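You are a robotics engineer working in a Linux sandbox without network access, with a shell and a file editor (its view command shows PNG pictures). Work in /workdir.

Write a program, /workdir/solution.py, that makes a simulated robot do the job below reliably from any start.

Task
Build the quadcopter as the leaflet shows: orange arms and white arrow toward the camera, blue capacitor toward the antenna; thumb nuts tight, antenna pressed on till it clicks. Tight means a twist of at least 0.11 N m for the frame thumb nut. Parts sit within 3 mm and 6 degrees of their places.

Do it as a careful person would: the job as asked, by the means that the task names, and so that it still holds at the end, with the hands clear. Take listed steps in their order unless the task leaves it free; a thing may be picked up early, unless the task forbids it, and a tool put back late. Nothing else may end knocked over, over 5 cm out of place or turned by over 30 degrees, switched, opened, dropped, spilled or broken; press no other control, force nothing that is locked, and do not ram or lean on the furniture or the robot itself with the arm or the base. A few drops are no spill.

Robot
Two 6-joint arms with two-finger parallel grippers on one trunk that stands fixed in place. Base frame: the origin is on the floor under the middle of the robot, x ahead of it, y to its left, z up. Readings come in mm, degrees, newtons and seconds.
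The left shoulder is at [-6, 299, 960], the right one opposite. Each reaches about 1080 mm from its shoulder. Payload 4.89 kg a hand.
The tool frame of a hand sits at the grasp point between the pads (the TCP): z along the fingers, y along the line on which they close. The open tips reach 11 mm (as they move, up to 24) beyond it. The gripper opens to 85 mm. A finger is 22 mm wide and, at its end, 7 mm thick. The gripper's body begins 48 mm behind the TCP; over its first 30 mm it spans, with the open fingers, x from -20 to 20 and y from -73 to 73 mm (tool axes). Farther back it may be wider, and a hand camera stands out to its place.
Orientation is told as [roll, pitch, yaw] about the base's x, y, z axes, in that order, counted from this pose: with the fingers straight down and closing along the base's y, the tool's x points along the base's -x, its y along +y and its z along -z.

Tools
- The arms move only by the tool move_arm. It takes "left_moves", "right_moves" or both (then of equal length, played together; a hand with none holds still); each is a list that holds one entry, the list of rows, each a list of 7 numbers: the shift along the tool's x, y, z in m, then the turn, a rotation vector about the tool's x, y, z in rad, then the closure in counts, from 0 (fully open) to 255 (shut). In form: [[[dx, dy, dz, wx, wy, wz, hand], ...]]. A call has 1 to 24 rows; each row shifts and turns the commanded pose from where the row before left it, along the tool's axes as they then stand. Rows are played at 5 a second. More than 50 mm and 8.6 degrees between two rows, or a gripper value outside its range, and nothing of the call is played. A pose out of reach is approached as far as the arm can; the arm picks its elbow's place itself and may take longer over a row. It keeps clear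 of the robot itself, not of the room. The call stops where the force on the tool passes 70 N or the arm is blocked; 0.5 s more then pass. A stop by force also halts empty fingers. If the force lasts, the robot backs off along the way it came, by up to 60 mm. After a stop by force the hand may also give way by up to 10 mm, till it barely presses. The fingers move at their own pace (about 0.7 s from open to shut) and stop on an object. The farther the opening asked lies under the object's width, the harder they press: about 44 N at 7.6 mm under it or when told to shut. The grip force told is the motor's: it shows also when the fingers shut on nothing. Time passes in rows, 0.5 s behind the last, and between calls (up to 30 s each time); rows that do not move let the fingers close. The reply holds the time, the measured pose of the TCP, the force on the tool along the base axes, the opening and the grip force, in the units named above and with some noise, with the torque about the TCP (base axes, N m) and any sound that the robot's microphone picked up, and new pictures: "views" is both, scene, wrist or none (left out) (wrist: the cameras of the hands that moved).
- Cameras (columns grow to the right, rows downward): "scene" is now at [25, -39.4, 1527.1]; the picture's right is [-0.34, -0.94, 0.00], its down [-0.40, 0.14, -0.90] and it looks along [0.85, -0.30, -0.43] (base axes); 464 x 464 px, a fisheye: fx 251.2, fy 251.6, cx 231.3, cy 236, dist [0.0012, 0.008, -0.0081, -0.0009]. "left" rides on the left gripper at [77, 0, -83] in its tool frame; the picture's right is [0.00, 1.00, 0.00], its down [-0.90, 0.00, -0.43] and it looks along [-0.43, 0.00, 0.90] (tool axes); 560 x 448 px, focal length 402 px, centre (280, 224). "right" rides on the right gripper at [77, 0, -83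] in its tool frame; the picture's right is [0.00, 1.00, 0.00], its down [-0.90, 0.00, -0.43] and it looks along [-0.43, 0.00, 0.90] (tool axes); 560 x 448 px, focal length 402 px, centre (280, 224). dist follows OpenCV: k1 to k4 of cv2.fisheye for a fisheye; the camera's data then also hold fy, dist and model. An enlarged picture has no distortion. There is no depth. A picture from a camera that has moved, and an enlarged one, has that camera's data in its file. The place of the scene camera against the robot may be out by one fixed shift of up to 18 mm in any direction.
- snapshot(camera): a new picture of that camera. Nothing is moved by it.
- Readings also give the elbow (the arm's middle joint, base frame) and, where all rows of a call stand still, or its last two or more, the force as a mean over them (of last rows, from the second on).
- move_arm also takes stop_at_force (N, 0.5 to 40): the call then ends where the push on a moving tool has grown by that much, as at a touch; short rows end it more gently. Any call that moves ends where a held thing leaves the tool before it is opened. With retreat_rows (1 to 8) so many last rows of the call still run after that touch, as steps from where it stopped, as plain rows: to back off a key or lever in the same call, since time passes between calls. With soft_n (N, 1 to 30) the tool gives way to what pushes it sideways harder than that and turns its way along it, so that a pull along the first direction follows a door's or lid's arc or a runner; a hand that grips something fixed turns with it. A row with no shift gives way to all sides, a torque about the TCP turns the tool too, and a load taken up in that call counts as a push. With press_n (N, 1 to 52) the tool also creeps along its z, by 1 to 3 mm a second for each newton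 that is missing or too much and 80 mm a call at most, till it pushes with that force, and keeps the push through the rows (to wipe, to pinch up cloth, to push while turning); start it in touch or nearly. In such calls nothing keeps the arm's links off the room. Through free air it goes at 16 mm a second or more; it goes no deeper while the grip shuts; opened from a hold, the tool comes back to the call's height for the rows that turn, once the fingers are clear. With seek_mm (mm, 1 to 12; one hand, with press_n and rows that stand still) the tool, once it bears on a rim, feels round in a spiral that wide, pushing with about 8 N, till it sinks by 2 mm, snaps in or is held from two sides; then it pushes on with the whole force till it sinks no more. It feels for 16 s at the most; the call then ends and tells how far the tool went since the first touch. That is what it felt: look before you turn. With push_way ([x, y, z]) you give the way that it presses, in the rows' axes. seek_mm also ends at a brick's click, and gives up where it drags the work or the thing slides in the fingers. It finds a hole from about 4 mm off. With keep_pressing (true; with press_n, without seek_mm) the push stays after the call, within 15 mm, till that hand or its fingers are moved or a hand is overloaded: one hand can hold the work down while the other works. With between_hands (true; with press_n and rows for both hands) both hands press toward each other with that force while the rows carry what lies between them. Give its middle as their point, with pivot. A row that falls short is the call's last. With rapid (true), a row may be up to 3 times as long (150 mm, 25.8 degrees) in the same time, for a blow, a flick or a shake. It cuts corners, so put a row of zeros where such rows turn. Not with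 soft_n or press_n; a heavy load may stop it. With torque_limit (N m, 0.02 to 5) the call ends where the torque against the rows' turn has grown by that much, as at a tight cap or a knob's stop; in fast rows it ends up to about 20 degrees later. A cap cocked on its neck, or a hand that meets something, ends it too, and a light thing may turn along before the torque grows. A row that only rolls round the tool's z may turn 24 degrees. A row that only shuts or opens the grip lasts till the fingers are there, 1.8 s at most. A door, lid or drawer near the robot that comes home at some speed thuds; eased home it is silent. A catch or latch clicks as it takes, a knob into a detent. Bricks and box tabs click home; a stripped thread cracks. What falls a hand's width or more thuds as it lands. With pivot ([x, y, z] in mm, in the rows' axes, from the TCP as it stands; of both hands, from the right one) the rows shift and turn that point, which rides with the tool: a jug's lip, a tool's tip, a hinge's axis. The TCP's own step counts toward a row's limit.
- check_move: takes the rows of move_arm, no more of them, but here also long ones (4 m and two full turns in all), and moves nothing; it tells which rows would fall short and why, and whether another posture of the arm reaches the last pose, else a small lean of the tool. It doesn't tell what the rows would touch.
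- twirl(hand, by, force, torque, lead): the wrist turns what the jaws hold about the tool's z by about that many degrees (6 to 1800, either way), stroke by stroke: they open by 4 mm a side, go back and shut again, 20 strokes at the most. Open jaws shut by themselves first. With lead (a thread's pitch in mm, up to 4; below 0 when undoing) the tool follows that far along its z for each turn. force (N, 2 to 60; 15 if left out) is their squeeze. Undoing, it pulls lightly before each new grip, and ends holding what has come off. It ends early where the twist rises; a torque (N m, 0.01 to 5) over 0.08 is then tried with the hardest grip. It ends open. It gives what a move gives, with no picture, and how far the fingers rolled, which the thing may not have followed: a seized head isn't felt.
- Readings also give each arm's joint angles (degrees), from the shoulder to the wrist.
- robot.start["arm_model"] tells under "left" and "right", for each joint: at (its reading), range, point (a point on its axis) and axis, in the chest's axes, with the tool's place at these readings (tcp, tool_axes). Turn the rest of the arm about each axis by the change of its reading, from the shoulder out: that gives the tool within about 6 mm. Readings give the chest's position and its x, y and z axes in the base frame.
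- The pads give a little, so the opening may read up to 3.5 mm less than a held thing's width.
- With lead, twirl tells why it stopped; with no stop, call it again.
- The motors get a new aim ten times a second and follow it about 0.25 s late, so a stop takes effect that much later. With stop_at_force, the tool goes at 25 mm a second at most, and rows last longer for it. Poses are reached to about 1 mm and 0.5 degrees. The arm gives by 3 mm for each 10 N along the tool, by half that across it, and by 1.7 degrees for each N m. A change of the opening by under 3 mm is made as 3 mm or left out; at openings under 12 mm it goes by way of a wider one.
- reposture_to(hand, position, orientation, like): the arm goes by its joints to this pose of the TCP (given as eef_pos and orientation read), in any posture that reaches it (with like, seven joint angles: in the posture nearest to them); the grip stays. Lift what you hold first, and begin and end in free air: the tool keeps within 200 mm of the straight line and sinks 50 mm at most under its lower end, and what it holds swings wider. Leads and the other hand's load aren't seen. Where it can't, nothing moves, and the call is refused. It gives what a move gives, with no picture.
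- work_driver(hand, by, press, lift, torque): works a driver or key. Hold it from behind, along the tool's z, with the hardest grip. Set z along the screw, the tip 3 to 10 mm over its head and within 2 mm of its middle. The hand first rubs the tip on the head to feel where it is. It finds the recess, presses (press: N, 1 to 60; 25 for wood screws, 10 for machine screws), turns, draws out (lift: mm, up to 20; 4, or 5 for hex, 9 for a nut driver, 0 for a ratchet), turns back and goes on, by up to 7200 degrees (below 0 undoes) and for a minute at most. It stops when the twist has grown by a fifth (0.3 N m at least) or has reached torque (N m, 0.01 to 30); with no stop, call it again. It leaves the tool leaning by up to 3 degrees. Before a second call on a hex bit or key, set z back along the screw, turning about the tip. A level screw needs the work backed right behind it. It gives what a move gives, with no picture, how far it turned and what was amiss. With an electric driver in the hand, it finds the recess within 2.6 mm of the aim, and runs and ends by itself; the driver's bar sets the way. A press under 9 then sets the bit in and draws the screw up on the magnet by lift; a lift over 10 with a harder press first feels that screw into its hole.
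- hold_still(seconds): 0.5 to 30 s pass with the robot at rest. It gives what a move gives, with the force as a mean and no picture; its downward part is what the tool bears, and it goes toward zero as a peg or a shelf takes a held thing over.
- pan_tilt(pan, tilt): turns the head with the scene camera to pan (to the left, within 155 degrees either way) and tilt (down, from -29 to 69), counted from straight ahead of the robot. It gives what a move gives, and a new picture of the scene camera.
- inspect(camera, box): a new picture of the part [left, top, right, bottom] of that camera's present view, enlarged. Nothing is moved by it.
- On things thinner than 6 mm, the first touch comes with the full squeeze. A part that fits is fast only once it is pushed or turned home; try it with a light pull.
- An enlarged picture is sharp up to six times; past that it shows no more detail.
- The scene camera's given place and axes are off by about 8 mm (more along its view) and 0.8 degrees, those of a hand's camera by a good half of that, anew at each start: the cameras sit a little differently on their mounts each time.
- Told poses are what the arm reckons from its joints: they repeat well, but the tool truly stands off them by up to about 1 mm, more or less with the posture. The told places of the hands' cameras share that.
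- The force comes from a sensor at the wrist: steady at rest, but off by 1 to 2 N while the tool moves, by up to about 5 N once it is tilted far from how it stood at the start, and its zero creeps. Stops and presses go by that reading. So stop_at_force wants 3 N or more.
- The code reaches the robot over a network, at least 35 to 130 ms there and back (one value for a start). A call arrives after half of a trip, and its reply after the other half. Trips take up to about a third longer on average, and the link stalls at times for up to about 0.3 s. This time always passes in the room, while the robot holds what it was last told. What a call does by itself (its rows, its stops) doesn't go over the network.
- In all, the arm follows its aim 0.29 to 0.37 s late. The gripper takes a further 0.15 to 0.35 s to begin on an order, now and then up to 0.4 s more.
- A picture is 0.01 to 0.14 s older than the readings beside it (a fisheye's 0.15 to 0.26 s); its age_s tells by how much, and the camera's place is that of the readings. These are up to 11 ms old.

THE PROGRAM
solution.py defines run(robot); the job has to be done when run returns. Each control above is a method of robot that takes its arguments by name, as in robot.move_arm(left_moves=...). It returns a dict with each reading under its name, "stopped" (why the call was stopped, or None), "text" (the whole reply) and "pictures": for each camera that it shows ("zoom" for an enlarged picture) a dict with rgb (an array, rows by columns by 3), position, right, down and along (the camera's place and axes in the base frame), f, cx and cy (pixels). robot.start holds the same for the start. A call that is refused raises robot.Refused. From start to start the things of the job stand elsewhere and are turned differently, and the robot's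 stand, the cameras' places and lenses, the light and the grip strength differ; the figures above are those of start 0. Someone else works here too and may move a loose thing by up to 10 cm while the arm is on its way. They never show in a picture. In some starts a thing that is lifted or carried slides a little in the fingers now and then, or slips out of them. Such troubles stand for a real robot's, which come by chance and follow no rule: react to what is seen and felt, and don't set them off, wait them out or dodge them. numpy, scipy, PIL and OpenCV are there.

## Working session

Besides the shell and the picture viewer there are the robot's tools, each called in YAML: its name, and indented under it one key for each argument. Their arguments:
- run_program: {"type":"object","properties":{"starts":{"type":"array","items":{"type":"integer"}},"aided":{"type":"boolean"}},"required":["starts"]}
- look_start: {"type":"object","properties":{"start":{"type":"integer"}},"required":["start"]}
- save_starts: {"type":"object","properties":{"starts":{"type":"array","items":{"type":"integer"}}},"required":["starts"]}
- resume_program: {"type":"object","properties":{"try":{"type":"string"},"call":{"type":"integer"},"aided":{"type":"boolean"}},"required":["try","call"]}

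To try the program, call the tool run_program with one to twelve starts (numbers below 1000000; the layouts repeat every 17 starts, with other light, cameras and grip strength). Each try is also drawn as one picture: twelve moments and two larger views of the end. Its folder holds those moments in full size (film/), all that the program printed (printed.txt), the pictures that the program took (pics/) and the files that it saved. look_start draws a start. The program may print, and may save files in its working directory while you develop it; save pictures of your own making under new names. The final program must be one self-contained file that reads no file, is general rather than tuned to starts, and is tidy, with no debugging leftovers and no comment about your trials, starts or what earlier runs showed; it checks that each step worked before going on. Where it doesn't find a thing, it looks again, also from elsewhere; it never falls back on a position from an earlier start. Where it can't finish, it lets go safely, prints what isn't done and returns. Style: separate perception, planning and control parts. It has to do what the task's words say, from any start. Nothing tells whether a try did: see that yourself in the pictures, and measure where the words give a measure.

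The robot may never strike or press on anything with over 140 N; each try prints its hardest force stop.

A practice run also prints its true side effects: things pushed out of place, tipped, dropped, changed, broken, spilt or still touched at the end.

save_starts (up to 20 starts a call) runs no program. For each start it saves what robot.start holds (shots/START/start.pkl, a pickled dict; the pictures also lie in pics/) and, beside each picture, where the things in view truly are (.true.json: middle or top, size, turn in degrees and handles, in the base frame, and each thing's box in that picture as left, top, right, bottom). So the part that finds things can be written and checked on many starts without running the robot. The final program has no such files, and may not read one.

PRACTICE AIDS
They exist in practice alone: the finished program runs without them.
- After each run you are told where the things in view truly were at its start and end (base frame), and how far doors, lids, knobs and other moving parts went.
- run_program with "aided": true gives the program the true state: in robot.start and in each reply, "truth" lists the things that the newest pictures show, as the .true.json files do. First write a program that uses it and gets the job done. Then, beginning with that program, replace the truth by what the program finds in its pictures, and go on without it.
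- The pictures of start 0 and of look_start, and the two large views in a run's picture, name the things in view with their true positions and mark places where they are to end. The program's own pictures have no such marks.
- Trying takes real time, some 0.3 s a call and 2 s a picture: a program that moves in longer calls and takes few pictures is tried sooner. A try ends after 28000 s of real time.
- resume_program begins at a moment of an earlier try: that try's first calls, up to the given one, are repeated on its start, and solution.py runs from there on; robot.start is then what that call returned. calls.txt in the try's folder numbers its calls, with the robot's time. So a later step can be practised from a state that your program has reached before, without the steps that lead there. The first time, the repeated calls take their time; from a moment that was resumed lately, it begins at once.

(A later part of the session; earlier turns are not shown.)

```bash
cd /workdir && sed -n 60,267p src/b_shapes.py
```

```text
        return result

    def surface(self, spacing):
        """Points spread over the piece's faces."""
        points = [self.vertices]
        for a, b, c in self.triangles:
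            steps = int(max(np.linalg.norm(b - a), np.linalg.norm(c - a), np.linalg.norm(c - b)) / spacing) + 1
            u, v = np.mgrid[:steps + 1, :steps + 1].reshape(2, -1) / steps
            inside = u + v <= 1 + 1e-9
            points.append(a + u[inside, None] * (b - a) + v[inside, None] * (c - a))
        return thinned(np.vstack(points), spacing * 0.7)


def thinned(points, spacing):
    cells = (points / spacing).round().astype(np.int64) @ (1, 1 << 20, 1 << 40)
    return points[np.unique(cells, return_index=True)[1]]


def circle(diameter, at=(0, 0), sides=20, start=0.0):
    angles = np.radians(start + np.arange(sides) * 360 / sides)
    return np.asarray(at) + diameter / 2 * np.c_[np.cos(angles), np.sin(angles)]


def rectangle(x0, x1, y0, y1):
    return np.array([(x0, y0), (x1, y0), (x1, y1), (x0, y1)], float)


def mirrored(upper_half):
    """A counter-clockwise outline from its corners with y > 0, listed from front to back."""
    upper_half = np.asarray(upper_half, float)
    return np.vstack([upper_half, upper_half[::-1] * (1, -1)])


def rounded(outline, cut):
    """The outline with each corner bent round, from that far before it to that far behind it."""
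    points = []
    cuts = np.broadcast_to(cut, len(outline))
    for before, corner, after, size in zip(np.roll(outline, 1, 0), outline, np.roll(outline, -1, 0), cuts):
        a, b = corner + size * unit(before - corner), corner + size * unit(after - corner)
        points += [(1 - t) ** 2 * a + 2 * t * (1 - t) * corner + t ** 2 * b for t in (0, 1 / 3, 2 / 3, 1)]
    return np.array(points)


def at_height(outline, z):
    return np.c_[outline, np.full(len(outline), float(z))]


def slab(outline, z0, z1, colour, holes=(), traced=True):
    return Piece(np.vstack([at_height(outline, z0), at_height(outline, z1)]), colour, holes, traced)


def box(x0, x1, y0, y1, z0, z1, colour, traced=True):
    return slab(rectangle(x0, x1, min(y0, y1), max(y0, y1)), z0, z1, colour, traced=traced)


def turned(profile, colour, at=(0, 0), traced=True):
    """A round piece from its (diameter, height) pairs."""
    return Piece(np.vstack([at_height(circle(d, at), z) for d, z in profile]), colour, traced=traced)


def bore(diameter, z, at=(0, 0)):
    """The dark mouth of a deep hole in a face at height z."""
    return turned([(diameter, z - 0.02), (diameter, z + 0.02)], "bore", at)


def arrow(tail, neck, tip, shaft, head, z, colour):
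    return [box(tail, neck, -shaft / 2, shaft / 2, z, z + 0.15, colour),
            slab(np.array([(neck, -head / 2), (tip, 0), (neck, head / 2)]), z, z + 0.15, colour)]


def bottom_plate_pieces():
    outline = rounded(mirrored([(78, 17.95), (40, 28.9), (-40, 28.9), (-92.9, 9.95)]), 6.9)
    windows = [rounded(rectangle(-8.1, 8.1, -9.1, 9.1), 4.2), rounded(rectangle(-68.1, -49.9, -5.1, 5.1), 4.2)]
    pieces = [slab(outline, 8.8, 10.8, "black", windows)] + arrow(49, 56, 63.1, 3.4, 9.9, 11.1, "orange")
    for x, y in STUDS:
        peg = (x - np.sign(x) * PEG_SPACING / 2 ** 0.5, y - np.sign(y) * PEG_SPACING / 2 ** 0.5)
        pieces += [turned([(14, 0), (14, 8.8)], "black", (x, y), traced=False),
                   turned([(4, 11), (4, 43.2)], "metal", (x, y)),
                   turned([(4.06, 43.2), (4.06, STUD_TOP - 1.2), (1.9, STUD_TOP)], "steel", (x, y)),
                   turned([(4, 11), (4, 14.3), (2, 15.6)], "metal", peg)]
    pieces += [turned([(3.6, 11), (3.6, 21.5), (1.6, 23)], "metal", at) for at in CAMERA_PINS]
    return pieces + [turned([(14, 0), (14, 8.8)], "black", (-80, 0), traced=False),
                     slab(circle(11, SOCKET, 6, 30), 11.1, 14.8, "gold"),
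                     turned([(6, 14.8), (6, 21.8), (4.6, 22.8)], "gold", SOCKET)]


def motor_arm_pieces(colour):
    root = rounded(mirrored([(34.1, 5.45), (10, 6.35), (-20.35, 6.35)]), [0.1, 5, 4.4, 4.4, 5, 0.1])
    sleeve = [at_height(rectangle(34.1, 61.9, -6.15, 6.15), z) for z in (0.25, 6.95)]
    return [slab(root, 0.25, 4.75, "black", [circle(4.55), circle(4.55, (-PEG_SPACING, 0))]),
            box(20, 34.1, -3.3, 3.3, 4.75, 7, "black"),
            Piece(np.vstack(sleeve + [at_height(rectangle(34.7, 61.3, -5.55, 5.55), 7.7)]), colour),
            slab(rectangle(61.9, 80.9, -5.65, 5.65), 0.25, 4.75, "black"), box(61.9, 92, -3.3, 3.3, 4.75, 7, "black"),
            slab(np.vstack([[(80.9, 5.65), (80.9, -5.65)], circle(28.7, MOTOR)]), 0.25, 4.75, "black"),
            turned([(18, -11), (27.5, -1), (27.5, 0.25)], colour, MOTOR, traced=False),
            turned([(27.8, 4.75), (27.8, 20.4), (26, 21.1)], "black", MOTOR),
            turned([(25, 21.1), (24, 21.6)], "metal", MOTOR), turned([(5, 21.6), (5, 38)], "metal", MOTOR)]


def clamp_plate_pieces():
    holes = [circle(4.45, at) for at in STUDS] + [circle(16.2)]
    pieces = [slab(rounded(rectangle(-40.9, 40.9, -28.9, 28.9), 8.8), 0.2, 2.3, "black", holes)]
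    for at in STACK_PINS:
        pieces += [slab(circle(5.9, at, 6), 2.5, 5.5, "steel"),
                   turned([(3, 5.5), (3, 22.5), (1.4, 24)], "metal", at)]
    return pieces


def grommets(colour):
    pieces = []
    for at in STACK_PINS:
        pieces += [turned([(6.5, 0), (7.25, 1.2), (7.25, 3.2)], colour, at, traced=False),
                   turned([(7.25, 4.9), (7.25, 6.9), (6.5, 8)], colour, at), bore(3.8, 8, at)]
    return pieces


def speed_controller_pieces():
    can = turned([(8.7, 0), (9.7, 0.6), (9.7, 14.7), (8.7, 15.3)], "blue")
    return grommets("purple") + [
        slab(rounded(rectangle(-20.9, 20.9, -20.9, 20.9), 3.8), 3.3, 4.9, "green"),
        box(-10.4, 10.4, -16.9, 16.9, 4.9, 7.9, "red"), box(-11, 11, -17, 17, 0.2, 3.3, "black", traced=False),
        box(-11.5, 11.5, 17.5, 20.9, 4.9, 5, "metal"), box(-11.5, 11.5, -20.9, -17.5, 4.9, 5, "metal"),
        box(-23, -19, -2.5, 2.5, 4.9, 6, "metal"), can.moved(shift(-38.2, 0, 5.1) @ turn("y", 90))]


def flight_controller_pieces():
    return grommets("yellow") + arrow(2, 10, 18, 3.9, 11.2, 4.95, "white") + [
        slab(rounded(rectangle(-19.45, 19.45, -19.45, 19.45), 4), 3.3, 4.95, "blue"),
        box(-10, 0, -5, 5, 4.95, 6, "black"), box(-17, -11.8, -8.2, 8.2, 4.95, 5.5, "metal"),
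        box(-6, 6, 14, 18.9, 4.95, 7.85, "white"), box(-4.4, 4.4, -19.3, -12.3, 4.95, 8, "metal"),
        box(-11, 11, -15, 15, 0.2, 3.3, "black", traced=False)]


def nose_camera_pieces():
    lens = turned([(13.5, -1), (16, 4), (16, 8.6), (12, 11.3)], "black")
    pieces = [box(-9.9, 7.6, -16, 16, 0, 4.8, "crimson"), box(-8.9, 4.8, -9.4, 9.4, 4.8, 24.6, "black"),
              lens.moved(shift(6, 0, 16.3) @ turn("y", 75))]
    for side in (1, -1):
        pieces += [slab(rounded(rectangle(-10, 6.9, *sorted((9.4 * side, 16 * side))), 1.2), 4.8, 24, "crimson"),
                   bore(4.3, 24, (0, 11.6 * side))]
    return pieces


def standoff_pieces():
    return [turned([(10.2, 0), (11, 0.5), (11, 27.5), (10.2, 28)], "red")]


def top_plate_pieces():
    outline = rounded(mirrored([(67.9, 16.9), (40, 28.9), (-40, 28.9), (-67.9, 16.9)]), 6.8)
    holes = [circle(4.45, at) for at in STUDS]
    holes += [rounded(rectangle(-10.9, 10.9, y - 1.6, y + 1.6), 1.2) for y in (22.5, -22.5)]
    holes += [rounded(rectangle(x - 4.55, x + 4.55, -8.05, 8.05), 3.2) for x in (56.4, -56.4)]
    return [slab(outline, 0.2, 2.3, "black", holes), box(-45.8, 45.8, -9.9, 9.9, 2.5, 3.75, "grey")]


def nut_pieces():
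    return [turned([(13, 0), (13, 2.8)], "gold"), turned([(17.9, 2.8), (17.9, 11.9)], "gold"),
            bore(4.15, 11.9), bore(4.15, 0)]


def antenna_pieces():
    return [turned([(12.5, 0), (12.5, 10.7)], "gold"), turned([(12, 10.7), (12, 18), (6, 20)], "black"),
            turned([(5.1, 20), (5.1, 53)], "black"),
            turned([(6.3, 53), (17.7, 57.4), (17.7, 69.9), (14.6, 72)], "red")]


def tray_pieces(length, ribs, pegs=()):
    """A tray whose x axis points away from the robot, with its label at the near side."""
    a, b, rim = 112, length / 2, 10.5
    pieces = [slab(rounded(rectangle(-a, a, -b, b), 8), 0, TRAY_FLOOR, "tray"),
              box(-104, -94, -46, 46, TRAY_FLOOR, TRAY_FLOOR + 0.2, "metal")]
    pieces += [box(4 - a, a - 4, side * (b - 3.5), side * b, TRAY_FLOOR, rim, "tray") for side in (1, -1)]
    pieces += [box(x, x + 3.5, 4 - b, b - 4, TRAY_FLOOR, rim, "tray") for x in (-a, a - 3.5)]
    pieces += [box(x - p, x + p, y - q, y + q, TRAY_FLOOR, top, "tray") for x, y, p, q, top in ribs]
    return pieces + [turned([(4, TRAY_FLOOR), (4, 16)], "tray", at) for at in pegs]


def leaflet_pieces():
    """The standing leaflet, with its origin in the middle of its lower front edge."""
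    return [Piece([(x, y, z) for y in (210, -210) for x, z in ((0, 0), (120, 265), (193, 0))], "white")]


FINGER_WIDTH = 22.0
FULLY_OPEN = 85.2


def fingertip(opening):
    """How far the fingers' ends lie beyond the TCP."""
    return float(np.interp(opening, [0, 11, 18.5, 32.5, 45, 58.5, 72.5, 85.2],
                           [24.3, 24.6, 24.5, 23.6, 21.9, 19.6, 15.7, 11.1]))


def hand_pieces(opening, closing_to=None):
    """The gripper in its tool frame: two pads, their links, and the housings of the drive and the camera.
    With closing_to, the pads fill the room that they sweep."""
    half, edge = opening / 2, FINGER_WIDTH / 2
    closing_to = opening if closing_to is None else closing_to
    pads, links = [], []
    for side in (1, -1):
        def level(x, inner, outer, z):
            return [(a * x, side * y, z) for a in (1, -1) for y in (inner, outer)]
        tip, root = fingertip(closing_to), fingertip(opening) - 37
        pads.append(Piece(level(edge, closing_to / 2, half + 7, tip) + level(edge, closing_to / 2, half + 14, root),
                          "hand"))
        links.append(Piece(level(14, half + 2, half + 17, root) + level(20, half + 2, half + 31, root - 22)
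                           + level(20, 5, half / 2 + 52, -78), "hand"))
    return pads + links + [box(-38, 38, -44, 44, -150, -62, "hand"), box(38, 105, -28, 28, -125, -62, "hand"),
                           turned([(125, -300), (125, -140)], "hand")]
```

```bash
cd /workdir && grep -l "stroke" runs/0[23]*/printed.txt | wc -l; grep -h -B1 "tighten" runs/02[5-9]*/printed.txt runs/03*/printed.txt runs/04*/printed.txt | grep stroke | awk '{for(i=1;i<=NF;i++) if($i=="stroke") print $(i+1)}' | sort -n | tr '\n' ' '; echo; for r in 035 036 037 038 039 040; do echo == $r; grep -v "^  *lined" runs/${r}_start310/printed.txt | grep -E "skew|straighten" | cut -c1-200 | head -20; done
```

```text
0

== 035
== 036
== 037
== 038
== 039
== 040
```

```bash
cd /workdir && cat src/h_looking.py; cat src/d_bench.py
```

```text
SWEEP = {"left": [(730, 210), (940, 210), (940, 10), (730, 10)],
         "right": [(730, -220), (940, -220), (940, -440), (730, -440), (730, -660), (940, -660)]}
SWEEP_YAWS = (0, 50, -50)
STUDY_YAWS = (65, 0, -65)
CALIBRATION_VIEWS = [(230, 0, 25), (220, 25, 20), (200, 60, 25), (200, 105, 20), (350, 20, 5), (300, -25, 40),
                     (185, -60, 25), (200, -105, 20)]     # span, yaw, tilt


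class Scout:
    """Takes the hands' cameras to where they see what is needed."""

    def __init__(self, arms):
        self.arms, self.bench = arms, arms.bench
        self.yaws = itertools.cycle(SWEEP_YAWS)

    def aim_camera(self, hand, target, span, yaw, tilt):
        """Tells whether the hand could get to such a view of the target."""
        tool = viewpoint(hand.kinematics, self.arms.relief(), np.asarray(target, float), span, yaw, tilt)
        if tool is not None:
            self.arms.travel(hand, tool)
        return tool is not None

    def sweep(self):
        """Views of the whole bench, each time from another direction."""
        yaw, views = next(self.yaws), []
        for hand in self.arms.hands:
            hand.set_opening(FULLY_OPEN)
            for spot in SWEEP[hand.side]:
                if any(self.aim_camera(hand, (*spot, TABLE_Z), 410, angle, 10) for angle in (yaw, 0)):
                    views.append(hand.wide_view())
        return views

    def survey(self):
        """Maps the bench and calibrates both cameras."""
        views = self.sweep()
        for hand in self.arms.hands:
            hand.eye.gains = colour_gains([view.raw for view in views if view.eye is hand.eye])
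        self.bench.map_out(views)
        for hand in self.arms.hands:
            hand.kinematics.bench_ends = self.bench.outline[np.abs(self.bench.outline[:, 1]) > 0.9]
        self.bench.review(views, (*MOTOR_ARMS, BOTTOM_PLATE))
        plates, motor_arms = self.bench.of_kind(BOTTOM_PLATE), self.bench.of_kind(*MOTOR_ARMS)
        if not plates or not motor_arms:
            raise Trouble("the bottom plate and the motor arms are not all in sight")
        middle = np.mean([part.centre for part in motor_arms], axis=0) - (40, 0, 0)
        self.calibrate(self.arms.right, plates[0])
        self.calibrate(self.arms.left, min(motor_arms, key=lambda part: np.linalg.norm(part.centre - middle)))
        self.bench.map_out(views)
        self.bench.review(views)
        self.bench.search_missing(views)
        return True

    def calibrate(self, hand, part):
        """Learns how the camera sits on its mount, by looking at a part from all round."""
        hand.eye.error, views, support = np.eye(4), [], 0.0
        for span, yaw, tilt in CALIBRATION_VIEWS:
            if self.aim_camera(hand, part.centre, span, yaw, tilt):
                views.append(hand.close_view(part.vertices(), 30))
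                support = self.bench.calibrate(part, views)
        show("cal", views, [part])  #dev
        if len(views) < 5 or support < 0.65:
            raise Trouble(f"the {hand.side} camera could not be calibrated")

    def study(self, spot):
        """Looks closely at a place from three sides."""
        views = []
        for hand in sorted(self.arms.hands, key=lambda hand: np.linalg.norm((hand.kinematics.base - spot)[:2])):
            hand.set_opening(FULLY_OPEN)
            views += [hand.wide_view() for yaw in STUDY_YAWS
                      if self.aim_camera(hand, (*spot[:2], TABLE_Z + 15), 260, yaw, 20)]
            if len(views) > 1:
                return self.bench.scrutinise(views)

    def look_for(self, kind, spot=None):
        """Looks at the spot, then at the whole bench and at the drone, till no part of this kind is missing."""
        if spot is not None:
            self.study(spot)
        if self.bench.missing()[kind]:
            self.bench.scrutinise(self.sweep())
        if self.bench.missing()[kind] and self.bench.fitted:
            self.study(self.bench.drone().centre)

    def find(self, kind):
        """Makes sure that a loose part of this kind is known."""
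        for _ in SWEEP_YAWS:
            if not self.bench.of_kind(kind):
                self.look_for(kind)
        if not self.bench.of_kind(kind):
            raise Impasse(f"no {kind.name} is to be seen")

    def examine(self, hand, part, grip):
        """Measures a part and its neighbours from over the grip; tells whether the part lay as expected."""
        bench, expected = self.bench, part.pose
        self.arms.travel(hand, raised(part.pose @ grip.tool, LIFT), aside=50)
        hand.set_opening(FULLY_OPEN)
        wide = hand.wide_view()
        bench.review([wide])
        if part not in bench.loose:
            if bench.missing()[part.kind]:
                self.look_for(part.kind, part.centre)
            return False
        if distance(part.pose, expected) > 15 or angle_between(part.pose, expected) > 15:
            return False
        views = [hand.close_view(part.vertices(), 40)]
        self.arms.travel(hand, raised(part.pose @ grip.tool, 55))
        views.append(hand.close_view(part.vertices(), 30))
        for other in bench.loose:
            if other is not part and part.near(other, 50):
                fit = bench.measure(other, [wide, views[-1]])
                other.pose = fit.pose if fit.support > GOOD_FIT and fit.length > 40 else other.pose
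        fit = bench.identify(part, views)
        log("examined", part.kind.name, fmt(fit.pose), fit.support, fit.length)  #dev
        show("take", views, [part.at(fit.pose)], bench.bodies(but=[part]))  #dev
        if fit.support < FAIR_FIT:
            bench.loose.remove(part)
            raise Trouble(f"the {part.kind.name} does not look as it should")
        part.pose = part.kind.turned_like(fit.pose, expected)
        return True

    def inspect_drone(self):
        """The fitted parts that two views from opposite sides do not show in their places."""
        hand, views = self.arms.right, []
        hand.set_opening(FULLY_OPEN)
        for yaw in (70, -70):
            if self.aim_camera(hand, self.bench.drone().centre, 300, yaw, 30):
                views.append(hand.wide_view())
                self.bench.measure_drone(views[-1])
        return self.bench.out_of_place(views)


@dataclass(eq=False)
class Part(Body):
    """A part of the kit. Its seat is its pose on the bottom plate, once it has been fitted."""
    seat: np.ndarray = None
    misses: int = 0     # how often a hand has failed to grip it

    @property
    def kind(self):
        return self.shape

    def at(self, new_pose):
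        return Part(self.shape, new_pose)

    def near(self, other, margin=0.0):
        """Whether its middle lies within the span of the other part."""
        return np.linalg.norm(self.centre - other.centre) < other.kind.radius + margin


MOTOR_ARMS = (ORANGE_ARM, TEAL_ARM)
GOOD_FIT, FAIR_FIT, ROUGH_FIT = 0.75, 0.5, 0.35     # supports
TRAY_BELIEF = belief((4, 4, 0.1), (0.05, 0.05, 2))
TRAY_SHIFTS = sorted(itertools.product(range(-36, 37, 12), repeat=2), key=np.linalg.norm)


class Bench:
    """What is known of the things on the bench."""

    def __init__(self):
        self.outline = None     # of the mat, as lines that have it on their negative side
        self.fixtures = []      # the trays and the leaflet
        self.loose = []
        self.held = []
        self.fitted = []
        self.site = None        # the pose of the drone's bottom plate
        self.drone_shape = None

    def drone(self):
        return Body(self.drone_shape, self.site)

    def bodies(self, but=()):
        return ([self.drone()] if self.fitted else []) + [b for b in self.fixtures + self.loose if b not in but]

    def of_kind(self, *kinds):
        return [part for part in self.loose if part.kind in kinds]

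    def count(self):
        return Counter(part.kind for part in self.loose + self.held + self.fitted)

    def missing(self):
        return KIT - self.count()

    def forget(self, kind):
        """Drops the loose parts of this kind and their neighbours, so that they are looked for afresh."""
        parts = self.of_kind(kind)
        self.loose = [other for other in self.loose if not any(part.near(other, 40) for part in parts)]

    def add_to_drone(self, part, seat):
        """From now on the part is seen as one with the bottom plate. Arms have too much play to steer by."""
        pieces = self.drone_shape.pieces if self.fitted else []
        self.drone_shape = Shape(pieces + [piece.moved(seat, part.kind not in MOTOR_ARMS) for piece in part.pieces])
        self.loose.remove(part)
        self.fitted.append(part)
        part.seat = seat

    def trays(self):
        return [body for body in self.fixtures if body.shape is not LEAFLET]

    def floor(self, points):
        """The height of the mat, or of a tray's floor, under the points."""
        return TABLE_Z + TRAY_FLOOR * np.any([tray.spans(points) for tray in self.trays()], axis=0)

    # ---- Finding things by their colours ----

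    def map_out(self, views):
        """Starts afresh from views of the whole bench, with the mat, the trays and the leaflet."""
        mosaic = Mosaic(views)
        trays = [mosaic.tray(ARM_TRAY, 1), mosaic.tray(PLATE_TRAY, -1)]
        self.outline, self.fixtures, self.loose = mosaic.outline(), [*trays, mosaic.leaflet(trays)], []
        for tray in trays:
            fit = fit_body(tray, views, TRAY_BELIEF, (6, 3, 1.5))
            log("   tray", fmt(tray.pose), fmt(fit.pose), fit.support)  #dev
            tray.pose = fit.pose

    def sight(self, view):
        """A sight of the view in which the leaflet and the things in the hands are left out."""
        sight = Sight(view, self.outline)
        for body in self.held + [body for body in self.fixtures if body.shape is LEAFLET]:
            sight.blank_out(body)
        return sight

    def locate(self, sight, kind, pixel):
        """Matches for a part of this kind that shows its key colour at about this pixel: one for each way in which
        it may rest, the best first."""
        found = []
        for rest in kind.rests:
            key = place(rest, kind.key.centre)
            floor = self.floor(sight.view.on_plane(pixel, TABLE_Z + key[2])) + kind.perch
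            spot = shift(*sight.view.on_plane(pixel, floor + key[2]))
            span = 360 // len(kind.turns) if lean(rest) % 180 < 45 else 360
            step = 12 if span > 90 else 0
            poses = [spot @ turn("z", angle) @ shift(*-key) @ rest for angle in range(0, span, step or span)]
            found.append(sight.best_match(kind, poses, np.clip(kind.key.radius, 8, 45), step))
        return sorted(found, key=lambda match: -match.merit * (1 if lean(match.pose) > 45 else 1.25))

    def discover(self, sights, kinds, known):
        """Finds parts of these kinds in what is not yet explained, the clearest first, as far as the kit has them."""
        found, tried = [], {}
        while True:
            wanted = KIT - Counter(part.kind for part in known + found)
            options = {}
            for sight, kind in itertools.product(sights, (kind for kind in kinds if wanted[kind])):
                for patch in sight.patches(kind):
                    if (sight, kind, patch) not in tried:
                        tried[sight, kind, patch] = self.locate(sight, kind, np.array(patch))[0]
                        m = tried[sight, kind, patch]  #dev
                        log("   cand", sights.index(sight), kind.name, fmt(m.pose), "g", m.gain, "a", m.agreement, "b", m.bare, "k", m.key, "s", m.in_sight, m.merit) if DEV.get('v') else 0  #dev
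                    if tried[sight, kind, patch].convincing:
                        options[sight, kind, patch] = tried[sight, kind, patch]
            if not options:
                return found
            sight, kind, _ = best = max(options, key=lambda option: options[option].merit)
            part = Part(kind, options[best].pose)
            tried[best] = sight.match(part)
            if tried[best].merit > 0.9 * options[best].merit and tried[best].convincing:
                found.append(part)
                for other in (other for other in sights if other.view.faces(part)):
                    other.claim(part.at(other.match(part, 0 if other is sight else 10).pose))
                tried[best] = Match(part.pose)

    def track_drone(self, sights):
        """Looks for the drone all round its site if it is no longer there."""
        match, sight = max(((sight.match(self.drone(), 5), sight) for sight in sights), key=lambda m: m[0].in_sight)
        if match.in_sight > 0.5 and not match.present:
            poses = [spun(self.site, self.drone_shape.centre, angle) for angle in range(0, 360, 10)]
            match = sight.best_match(self.drone_shape, poses, 120, 10)
            log("   drone tracked", fmt(self.site), fmt(match.pose), match)  #dev
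            if match.in_sight > 0.5 and match.present:
                self.site = match.pose

    def track_tray(self, tray, views):
        """Follows a tray whose edges are no longer where they were, and takes the parts in it along."""
        views, others = [view for view in views if view.faces(tray)], self.held + self.loose
        unmoved = fit_body(tray, views, TRAY_BELIEF, (1.5, 1.5), others)
        for offset in TRAY_SHIFTS if views and unmoved.support < GOOD_FIT else ():
            fit = fit_body(tray.at(shift(*offset) @ tray.pose), views, TRAY_BELIEF, (8, 3, 1.5), others)
            if fit.support > GOOD_FIT and fit.length > max(1.35 * unmoved.length, 150):
                log("   TRAY MOVED", fmt(tray.pose), unmoved.support, unmoved.length, fmt(fit.pose), fit.support, fit.length)  #dev
                for body in [part for part in self.loose if tray.spans(part.centre)] + [tray]:
                    body.pose = fit.pose @ inverse(tray.pose) @ body.pose
                return

    def review(self, views, kinds=tuple(KIT)):
        """Brings the loose parts in line with some views: keeps those that they confirm, drops those that are
        gone and adds new ones of these kinds."""
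        for tray in self.trays():
            self.track_tray(tray, views)
        sights = [self.sight(view) for view in views]
        if self.fitted:
            self.track_drone(sights)
            for sight in sights:
                sight.blank_out(self.drone())
        confirmed, doubtful = self.confirm(sights)
        known = self.fitted + self.held + confirmed
        new = self.discover(sights, [kind for kind in kinds if kind in MOTOR_ARMS], known)
        new += self.discover(sights, [kind for kind in kinds if kind not in MOTOR_ARMS], known + new)
        for part, other in itertools.product(list(new), doubtful):
            if part in new and part.kind is other.kind and part.near(other):
                new[new.index(part)], other.pose = other, part.kind.turned_like(part.pose, other.pose)
        self.loose = [part for part in self.loose if part not in new] + new
        for part in new:
            fit = self.measure(part, [view for view in views if view.faces(part)])
            log("   new", part.kind.name, fmt(part.pose), fmt(fit.pose), fit.support, fit.length)  #dev
            part.pose = fit.pose if fit.support > ROUGH_FIT else part.pose
            if part not in doubtful and self.is_phantom(part, fit, doubtful):
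                log("   one too many")  #dev
                self.loose.remove(part)

    def is_phantom(self, part, fit, doubtful):
        """Whether a newly found part is more likely a patch of colour on something else."""
        if self.count()[part.kind] > KIT[part.kind]:
            return fit.support < GOOD_FIT or fit.length < 25 or any(part.near(other) for other in doubtful)
        return fit.length < 20 and any(part.near(other) for other in self.loose if other is not part)

    def confirm(self, sights):
        """Drops the loose parts whose places are bare; gives those that are there and those that are in doubt."""
        confirmed, doubtful = [], []
        for part in list(self.loose):
            seen = {sight: sight.match(part, 4) for sight in sights if sight.view.faces(part)}
            best = max(seen.values(), key=lambda match: match.in_sight, default=Match(part.pose))
            if best.in_sight > 0.3 and not best.present:
                log("   doubtful", part.kind.name, fmt(part.pose), best.in_sight, best.agreement, best.bare)  #dev
                if best.bare > 0.45 * best.in_sight or self.count()[part.kind] > KIT[part.kind]:
                    self.loose.remove(part)
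                else:
                    doubtful.append(part)
                continue
            if best.in_sight > 0.3:
                confirmed.append(part)
            if best.in_sight > 0.8 and distance(best.pose, part.pose) > 2:
                part.pose = best.pose
            for sight, match in seen.items():
                sight.claim(part.at(match.pose))
        return confirmed, doubtful

    # ---- Measuring things by their edges ----

    def resting(self, part):
        """The part as it would rest on the floor under it, and how firmly to believe in that pose."""
        kind = part.kind
        ups = np.array([(rest @ spin)[2, :3] for rest in kind.rests for spin in kind.turns]) @ part.pose[:3, :3].T
        frame = pose(part.centre, aligning(ups[ups[:, 2].argmax()], UP)) @ shift(*-part.centre) @ part.pose
        foot = place(frame, kind.foot or kind.centre)
        rocking = 2 if kind.foot else 0.1
        firmness = belief((8, 8, 0.2), (0.1, rocking, 5), turn("z", heading(frame)), foot - frame[:3, 3])
        return part.at(raised(frame, self.floor(foot) - place(frame, kind.vertices)[:, 2].min())), firmness

    def measure(self, part, views, guess=None):
        """The fit of a loose part: resting on the floor, unless it fits clearly better in another way."""
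        others, body = self.bodies(but=[part]), Part(part.kind, part.pose if guess is None else guess)
        firmness = belief(4, 5, lever=body.centre - body.pose[:3, 3])
        free = fit_body(body, views, firmness, (5, 3, 1.5, 0.8, 0.5), others)
        body, firmness = self.resting(Part(part.kind, free.pose))
        rests = fit_body(body, views, firmness, (2.5, 1.2, 0.6), others)
        log("     measure", part.kind.name, "free", fmt(free.pose), free.support, "rest", fmt(rests.pose), rests.support, rests.length)  #dev
        margin = 0.08 if free.support > GOOD_FIT or part.kind.perch or part.kind.foot else 0.2
        shows_more = free.support > GOOD_FIT and free.length > 1.5 * rests.length
        return free if shows_more or free.support > rests.support + margin else rests

    def identify(self, part, views):
        """The fit of a part however it may lie: as it is thought to, unless another pose nearby explains the
        edges and the colours clearly better. Without a pose, the part is looked for anywhere."""
        def allowed(frames):
            centres = place_all(frames, kind.centre[None])[:, 0]
            near = part.pose is None or np.linalg.norm((centres - part.centre)[:, :2], axis=1) < kind.radius + 10
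            return near & (lowest_points(kind, frames) > self.floor(centres) - 6)

        def merit(fit):
            return fit.support * fit.length * max(sum(clue.scores(kind, fit.pose[None])[0] for clue in clues), 0)

        kind, clues = part.kind, [Clues(self.sight(view), self.bodies(but=[part])) for view in views]
        fits = [] if part.pose is None else [self.measure(part, views)]
        for guess in likely_poses(kind, clues, allowed):
            if not any(fit.support > GOOD_FIT and kind.alike(guess, fit.pose, 4, 15) for fit in fits):
                fits.append(self.measure(part, views, guess))
        log("    merits", [round(merit(f) / 1000) for f in fits])  #dev
        best = max(fits, key=lambda fit: merit(fit) * (1.1 if fit is fits[0] else 1), default=Fit(None, 0.0, 0.0))
        if kind is not NUT or not fits:
            return best
        reverse = self.measure(part, views, best.pose @ shift(*kind.centre) @ UPSIDE_DOWN @ shift(*-kind.centre))
        collar_first, top_first = sorted((best, reverse), key=lambda fit: views[-1].seen_from(fit.pose)[2])
        if abs(views[-1].seen_from(best.pose)[2]) < END_ON:
            return max(best, reverse, key=merit)
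        return collar_first if shows_collar(views, collar_first.pose) else top_first

    def scrutinise(self, views):
        """Reviews the views, then makes sure of the parts that are new and searches for those still missing."""
        known = list(self.loose)
        self.review(views)
        for view in views if self.fitted else ():
            if self.sight(view).match(self.drone()).in_sight > 0.7 and self.measure_drone(view):
                break
        for part in [part for part in self.loose if part not in known]:
            self.loose.remove(part)
            self.admit(part, [view for view in views if view.faces(part)])
        self.search_missing(views)

    def search_missing(self, views):
        for kind in self.missing().elements():
            self.admit(Part(kind, None), views)

    def admit(self, part, views):
        """Takes the part in among the loose ones if the views clearly show it, and it is none that is known."""
        fit, kind = self.identify(part, views), part.kind
        taken = [other.pose for other in self.of_kind(kind)]
        taken += [self.site @ other.seat for other in self.fitted if other.kind is kind]
        clear = fit.support > FAIR_FIT and fit.length > kind.radius
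        log("   admit", kind.name, fit.pose is not None and fmt(fit.pose), fit.support, fit.length)  #dev
        if clear and not any(kind.alike(fit.pose, other, 8, 30) for other in taken):
            part.pose = fit.pose
            self.loose.append(part)
            log("   ADMITTED", truth_of(part)); show("admit", views[:3], [part], self.bodies(but=[part]))  #dev

    def measure_drone(self, view):
        """Measures where the drone stands, taking it to be level; tells whether it was found."""
        for reaches in ((6, 3, 1.5), (2, 1, 0.5)):
            level = shift(*self.site[:2, 3], TABLE_Z) @ turn("z", heading(self.site))
            fit = fit_body(self.drone().at(level), [view], belief((4, 4, 0.15), (0.05, 0.05, 4)), reaches,
                           self.held + self.loose)
            self.site = fit.pose if fit.support > FAIR_FIT else self.site
        log(" drone", fmt(fit.pose), fit.support, fit.length)  #dev
        show("drone", [view], [self.drone().at(fit.pose)], self.held)  #dev
        return fit.support > FAIR_FIT

    def measure_held(self, part, view, exactly):
        """Measures a part in the fingers. If it has slid between them, it is looked for in their plane;
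        but one view tells that exactly only of a part that shows much edge."""
        tool, others = view.hand.pose, self.bodies()
        tilt = 0.2 if part.kind.round else 1.5
        fit = fit_body(part, [view], belief((0.7, 0.4, 0.4), (0.5, tilt, 0.5), tool), (1.5, 0.8, 0.5), others)
        log(" held", fmte(inverse(tool) @ fit.pose @ inverse(part.pose) @ tool), fit.support, fit.length)  #dev
        if fit.support < GOOD_FIT:
            pads = tool @ shift(z=15)
            firmness = belief((3, 0.4, 3), (0.5, 6, 0.5), tool, pads[:3, 3] - part.pose[:3, 3])
            slides = [pads @ shift(x, 0, z) @ turn("y", angle) @ inverse(pads)
                      for x, z, angle in itertools.product((-4, 0, 4), (0, 4), (-8, 0, 8))]
            slid = max((fit_body(part.at(slide @ part.pose), [view], firmness, (3, 1.5, 0.8, 0.5), others)
                        for slide in slides), key=lambda option: option.support)
            log("   slid?", fmte(inverse(pads) @ slid.pose @ inverse(part.pose) @ pads), slid.support, slid.length)  #dev
            fit = slid if slid.support > fit.support + 0.12 else fit
            if exactly and fit is slid and fit.length < 100:
                raise Trouble(f"the {part.kind.name} has slid in the fingers")
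        show("held", [view], [part.at(fit.pose)], others)  #dev
        if fit.support < FAIR_FIT:
            raise Trouble(f"the {part.kind.name} does not sit in the fingers as it should")
        part.pose = fit.pose

    def measure_together(self, part, view):
        """Measures the drone and the part above it in one view, so that the camera's errors cancel."""
        beliefs = [belief((0.7, 0.7, 0.15), (0.05, 0.05, 0.5)),
                   belief((0.5, 0.3, 0.3), (0.3, 0.1 if part.kind.round else 0.7, 0.3), view.hand.pose)]
        drone, held = fit_bodies([self.drone(), part], [view], beliefs, (1.5, 0.8, 0.5))
        log(" hover drone", fmte(inverse(self.site) @ drone.pose), drone.support, drone.length, "part", fmte(inverse(view.hand.pose) @ held.pose @ inverse(part.pose) @ view.hand.pose), held.support, held.length)  #dev
        show("hover", [view], [self.drone().at(drone.pose), part.at(held.pose)])  #dev
        self.site, part.pose = drone.pose, held.pose
        return min(drone.support, held.support)

    def is_seated(self, part, seat, view):
        """Whether the view shows the part all the way down on its pins."""
        beliefs = [belief((1, 1, 0.15), (0.05, 0.05, 1)), belief((1, 1, 2), (0.7, 0.7, 1.5), self.site)]
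        drone, fit = fit_bodies([self.drone(), part.at(self.site @ seat)], [view], beliefs, (2.5, 1.2, 0.6))
        log(" seated", part.kind.name, fmte(inverse(drone.pose @ seat) @ fit.pose), fit.support, fit.length, "drone", fmt(drone.pose), drone.support, drone.length)  #dev
        show("seated", [view], [part.at(fit.pose), self.drone().at(drone.pose)])  #dev
        self.site, part.pose = drone.pose if drone.support > FAIR_FIT else self.site, fit.pose
        miss = (fit.pose - self.site @ seat)[:3, 3]
        return fit.support > FAIR_FIT and np.linalg.norm(miss[:2]) < 2 and miss[2] < 2.5

    def out_of_place(self, views):
        """The parts on the outside of the drone that none of the views shows in their places."""
        sights = [self.sight(view) for view in views]
        parts = [part for part in self.fitted if part.kind in (*MOTOR_ARMS, TOP_PLATE, NUT, ANTENNA)]
        log(" final", [(p.kind.name, [round(float(s.match(p.at(self.site @ p.seat), 2).key), 2) for s in sights]) for p in parts])  #dev
        return [part for part in parts
                if not any(sight.match(part.at(self.site @ part.seat), 2).key > 0.4 for sight in sights)]

    def calibrate(self, part, views):
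        """Fits the camera's mount so that all views agree on where a part rests. The last view is the new one."""
        match = self.sight(views[-1]).match(part, 20)
        if not match.present or len(views) > 1 and distance(match.pose, part.pose) > 12:
            raise Trouble(f"the {part.kind.name} is not where it was")
        if len(views) == 1:
            part.pose = match.pose
        body, firmness = self.resting(part)
        fit = fit_bodies([body], views, [firmness], (6, 3, 1.5, 0.7), self.bodies(but=[part]), calibrate=True)[0]
        log("   calibrate", len(views), distance(match.pose, part.pose), fmt(fit.pose), fit.support, fmte(views[0].eye.error))  #dev
        part.pose = fit.pose
        return fit.support
```

```bash
cd /workdir && cat dev/devtools.py | head -80; ls runs/041_start310 runs/035_start310 runs/037_start310 runs/025_*/ | head -60; ls dev/*.py | tr '\n' ' '
```

```text
# ---------------- development tools ----------------
import time as _time, pickle as _pickle
DEV={'n':0,'save':True,'t0':_time.time(),'robot':None}
def fmt(T): return '(%.2f %.2f %.2f y%.2f l%.2f)'%(*T[:3,3],heading(T),lean(T))
def fmte(E): return '[%.2f %.2f %.2f | %.2f %.2f %.2f]'%(*E[:3,3],*np.degrees(to_vector(E)))
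def log(*a):
    r=DEV['robot']; t=' '.join(['#%d'%(r.n if r else 0),*[('%.2f'%x if isinstance(x,(float,np.floating)) else str(x)) for x in a]])
    if DEV.get('file'): DEV['file'].write(t+'\n'); DEV['file'].flush()
    elif not DEV.get('quiet'): print(t,flush=True)
def overlay(view,bodies,others=(),scale=1,reach=1.0,hand=False,gamma=0.75):
    im=(255*(np.clip(view.rgb,0,255)/255)**gamma).astype(np.uint8)
    im=cv2.resize(im,None,fx=scale,fy=scale,interpolation=cv2.INTER_CUBIC)
    P=lambda p:tuple(int(round(x)) for x in ((p+0.5)*scale-0.5)*16)
    for b in bodies:
        c=expected_contour(view,b,[o for o in list(bodies)+list(others) if o is not b],spacing=4)
        if not len(c.points): continue
        t,f,cl=find_edges(view,b.pose,c,reach); m,_,_,ps=edge_terms(view,b.pose,c,t)
        for p,ff,mm,s in zip(view.project(place(b.pose,c.points)),f,m,ps):
            col=(255,0,255) if not ff else ((0,255,0) if abs(mm)<2.5*np.hypot(.12,.4*s) else (255,255,0))
            cv2.circle(im,P(p),14,col,-1,cv2.LINE_AA,4)
    if hand:
        for pc in view.hand.pieces:
            h=cv2.convexHull(np.clip(view.project(place(view.hand.pose,pc.vertices))*scale,-2e4,2e4).astype(np.int32)); cv2.polylines(im,[h],True,(0,255,255),1)
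    return im
def show(tag,views,bodies,others=(),hand=False):
    if not DEV['save']: return
    r=DEV['robot']
    desc=lambda b:(getattr(b.shape,'name',None) or ('drone',[(q.kind.name,q.seat) for q in DEV['job'].bench.fitted]),b.pose)
    _pickle.dump(dict(tag=tag,n=r.n,views=[(v.call,v.told,v.eye.error,v.eye.gains,v.hand.pose,v.opening) for v in views],bodies=[desc(b) for b in bodies],others=[desc(b) for b in others]),r.g); r.g.flush()
    for i,v in enumerate(views):
        cv2.imwrite('o%04d_%s%d.jpg'%(r.n if r else 0,tag,i),overlay(v,bodies,others,hand=hand)[::-1,::-1,::-1])
class Spy:
    def __init__(s,robot):
        s.r=robot; s.start=robot.start; s.Refused=robot.Refused; s.n=0; s.time=0; DEV['robot']=s; s.f=open('replies.pkl','wb'); s.truth={}; s.g=open('shows.pkl','wb'); s.keep('start',{},robot.start); DEV['file']=open('log.txt','w')
    def keep(s,name,kw,r):
        r=dict(r); r['pictures']={k:{**p,'rgb':cv2.imencode('.png',p['rgb'])[1]} for k,p in (r.get('pictures') or {}).items()}
        _pickle.dump((name,kw,r),s.f); s.f.flush()
    def __getattr__(s,name):
        def plain(**kw):
            r=getattr(s.r,name)(**kw); s.n+=1; s.keep(name,kw,r); s.truth=r.get('truth') or s.truth; s.time=r.get('time',s.time); return r
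        def call(**kw):
            d=DEV.get('drop'); key=d and d[1].side+'_moves'
            if d and d[1].load and key in kw and s.time+0.2*(len(kw[key][0])-1)>d[0]:
                rows=kw[key][0]; k=max(0,int((d[0]-s.time)/0.2)); h=d[1]; c=int(255*(1-min(h.opening+9,85)/85.2)); DEV['drop']=None; DEV['drops']=DEV.get('drops',0)+1
                rows=rows[:k]+[r[:6]+[c] for r in (rows[k:k+3]+[[0.]*7]*3)[:3]]
                plain(**{**kw,key:[rows[-24:] if len(rows)<=24 else rows[:21]+rows[-3:]]}); r=dict(plain(**{key:[[[0.]*6+[255]]]})); r['stopped']='DROPPED by harness'
                log('DROP',h.load.part.kind.name,'at',r[h.side+'_eef_pos'],'opening',r[h.side+'_gripper_width']); return r
            return plain(**kw)
        return call
    def lifting(s,hand):
        rng=np.random.default_rng(); p=DEV.get('p_drop',{}); p=p.get(hand.load.part.kind.name,p.get('*',0))*0.3**DEV.get('drops',0)
        DEV['drop']=(s.time+rng.uniform(1,DEV.get('t_drop',13)),hand) if rng.random()<p else None
NAMES={'bottom plate':BOTTOM_PLATE,'orange motor arm':ORANGE_ARM,'teal motor arm':TEAL_ARM,'standoff':STANDOFF,'clamp plate':CLAMP_PLATE,'speed controller board':SPEED_CONTROLLER,'flight controller board':FLIGHT_CONTROLLER,'nose camera':NOSE_CAMERA,'top plate':TOP_PLATE,'frame thumb nut':NUT,'tail antenna':ANTENNA}
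KN={k.name:k for k in [*NAMES.values(),ARM_TRAY,PLATE_TRAY,LEAFLET]}
def state(job):
    b=job.bench
    return dict(loose=[(q.kind.name,q.pose) for q in b.loose],fitted=[(q.kind.name,q.seat) for q in b.fitted],site=b.site,outline=b.outline,fixtures=[(q.shape.name,q.pose) for q in b.fixtures],
        call=DEV['robot'].n,hands=[(h.closure,h.eye.error,h.eye.gains) for h in job.arms.hands])
def dump(job,tag): _pickle.dump(state(job),open('state_%s.pkl'%tag,'wb'))
def restore(job,d):
    b=job.bench; b.site=d['site']; b.outline=d['outline']; b.loose=[Part(KN[n],T) for n,T in d['loose']]; b.fixtures=[Body(KN[n],T) for n,T in d['fixtures']]
    for n,S in d['fitted']:
        p=Part(KN[n],S); b.loose.append(p); b.add_to_drone(p,S)
    for h,(c,e,g) in zip(job.arms.hands,d['hands']): h.closure,h.eye.error,h.eye.gains=c,e,g; h.kinematics.bench_ends=b.outline[np.abs(b.outline[:,1])>0.9]
def truth_of(part):
    c=[t for t in DEV['robot'].truth if NAMES.get(t['name']) is part.kind]
    if not c: return 'no truth'
    t=min(c,key=lambda t:np.linalg.norm(np.array(t['centre'])-part.centre)); p=360/len(part.kind.turns)
    return 'err %s yaw %.0f lean %.0f/%.0f'%((part.centre-t['centre']).round(1),0 if part.kind.round else (heading(part.pose)-t['yaw']+p/2)%p-p/2,lean(part.pose),t['tilt'])
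runs/025_start10/:
calls.txt
film
film.png
log.txt
o0040_cal0.jpg
o0040_cal1.jpg
o0040_cal2.jpg
o0040_cal3.jpg
o0040_cal4.jpg
o0040_cal5.jpg
o0040_cal6.jpg
o0040_cal7.jpg
o0057_cal0.jpg
o0057_cal1.jpg
o0057_cal2.jpg
o0057_cal3.jpg
o0057_cal4.jpg
o0057_cal5.jpg
o0057_cal6.jpg
o0057_cal7.jpg
o0064_take0.jpg
o0064_take1.jpg
o0069_held0.jpg
o0071_held0.jpg
o0083_take0.jpg
o0083_take1.jpg
o0088_held0.jpg
o0091_drone0.jpg
o0091_held0.jpg
o0095_hover0.jpg
o0102_seated0.jpg
o0109_take0.jpg
o0109_take1.jpg
o0114_held0.jpg
o0116_held0.jpg
o0127_take0.jpg
o0127_take1.jpg
o0132_held0.jpg
o0143_admit0.jpg
o0143_admit1.jpg
o0143_admit2.jpg
o0143_drone0.jpg
o0149_take0.jpg
o0149_take1.jpg
o0154_held0.jpg
o0156_drone0.jpg
o0156_held0.jpg
o0160_hover0.jpg
o0167_seated0.jpg
o0173_take0.jpg
o0173_take1.jpg
o0178_held0.jpg
o0189_admit0.jpg
o0189_admit1.jpg
o0189_admit2.jpg
o0189_drone0.jpg
o0195_take0.jpg
o0195_take1.jpg
o0200_held0.jpg
dev/all17.py dev/ba0.py dev/begin.py dev/devtools.py dev/dimfit.py dev/dimfit2.py dev/draw.py dev/drops.py dev/end_run.py dev/end_state.py dev/ends.py dev/explore_lib.py dev/final_033.py dev/final_042.py dev/floor.py dev/fp.py dev/lib.py dev/look.py dev/m.py dev/mid_310.py dev/mont.py dev/nolimit.py dev/off.py dev/rl.py dev/rp.py dev/st.py dev/state_in.py dev/sub.py dev/sv.py dev/t1.py dev/t10.py dev/t11.py dev/t12.py dev/t13.py dev/t14.py dev/t15.py dev/t16.py dev/t17.py dev/t18.py dev/t19.py dev/t2.py dev/t20.py dev/t21.py dev/t22.py dev/t23.py dev/t24.py dev/t25.py dev/t26.py dev/t27.py dev/t28.py dev/t29.py dev/t3.py dev/t30.py dev/t31.py dev/t32.py dev/t33.py dev/t34.py dev/t35.py dev/t36.py dev/t37.py dev/t38.py dev/t39.py dev/t4.py dev/t40.py dev/t41.py dev/t42.py dev/t43.py dev/t44.py dev/t45.py dev/t46.py dev/t5.py dev/t50.py dev/t51.py dev/t52.py dev/t53.py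 dev/t54.py dev/t55.py dev/t56.py dev/t57.py dev/t58.py dev/t6.py dev/t60.py dev/t61.py dev/t62.py dev/t63.py dev/t64.py dev/t65.py dev/t7.py dev/t8.py dev/t9.py dev/w1.py dev/watch_run.py dev/x1.py dev/x2.py dev/x3.py dev/x4.py dev/x5.py dev/x6.py dev/x7.py dev/x8.py dev/x_probe.py 
```

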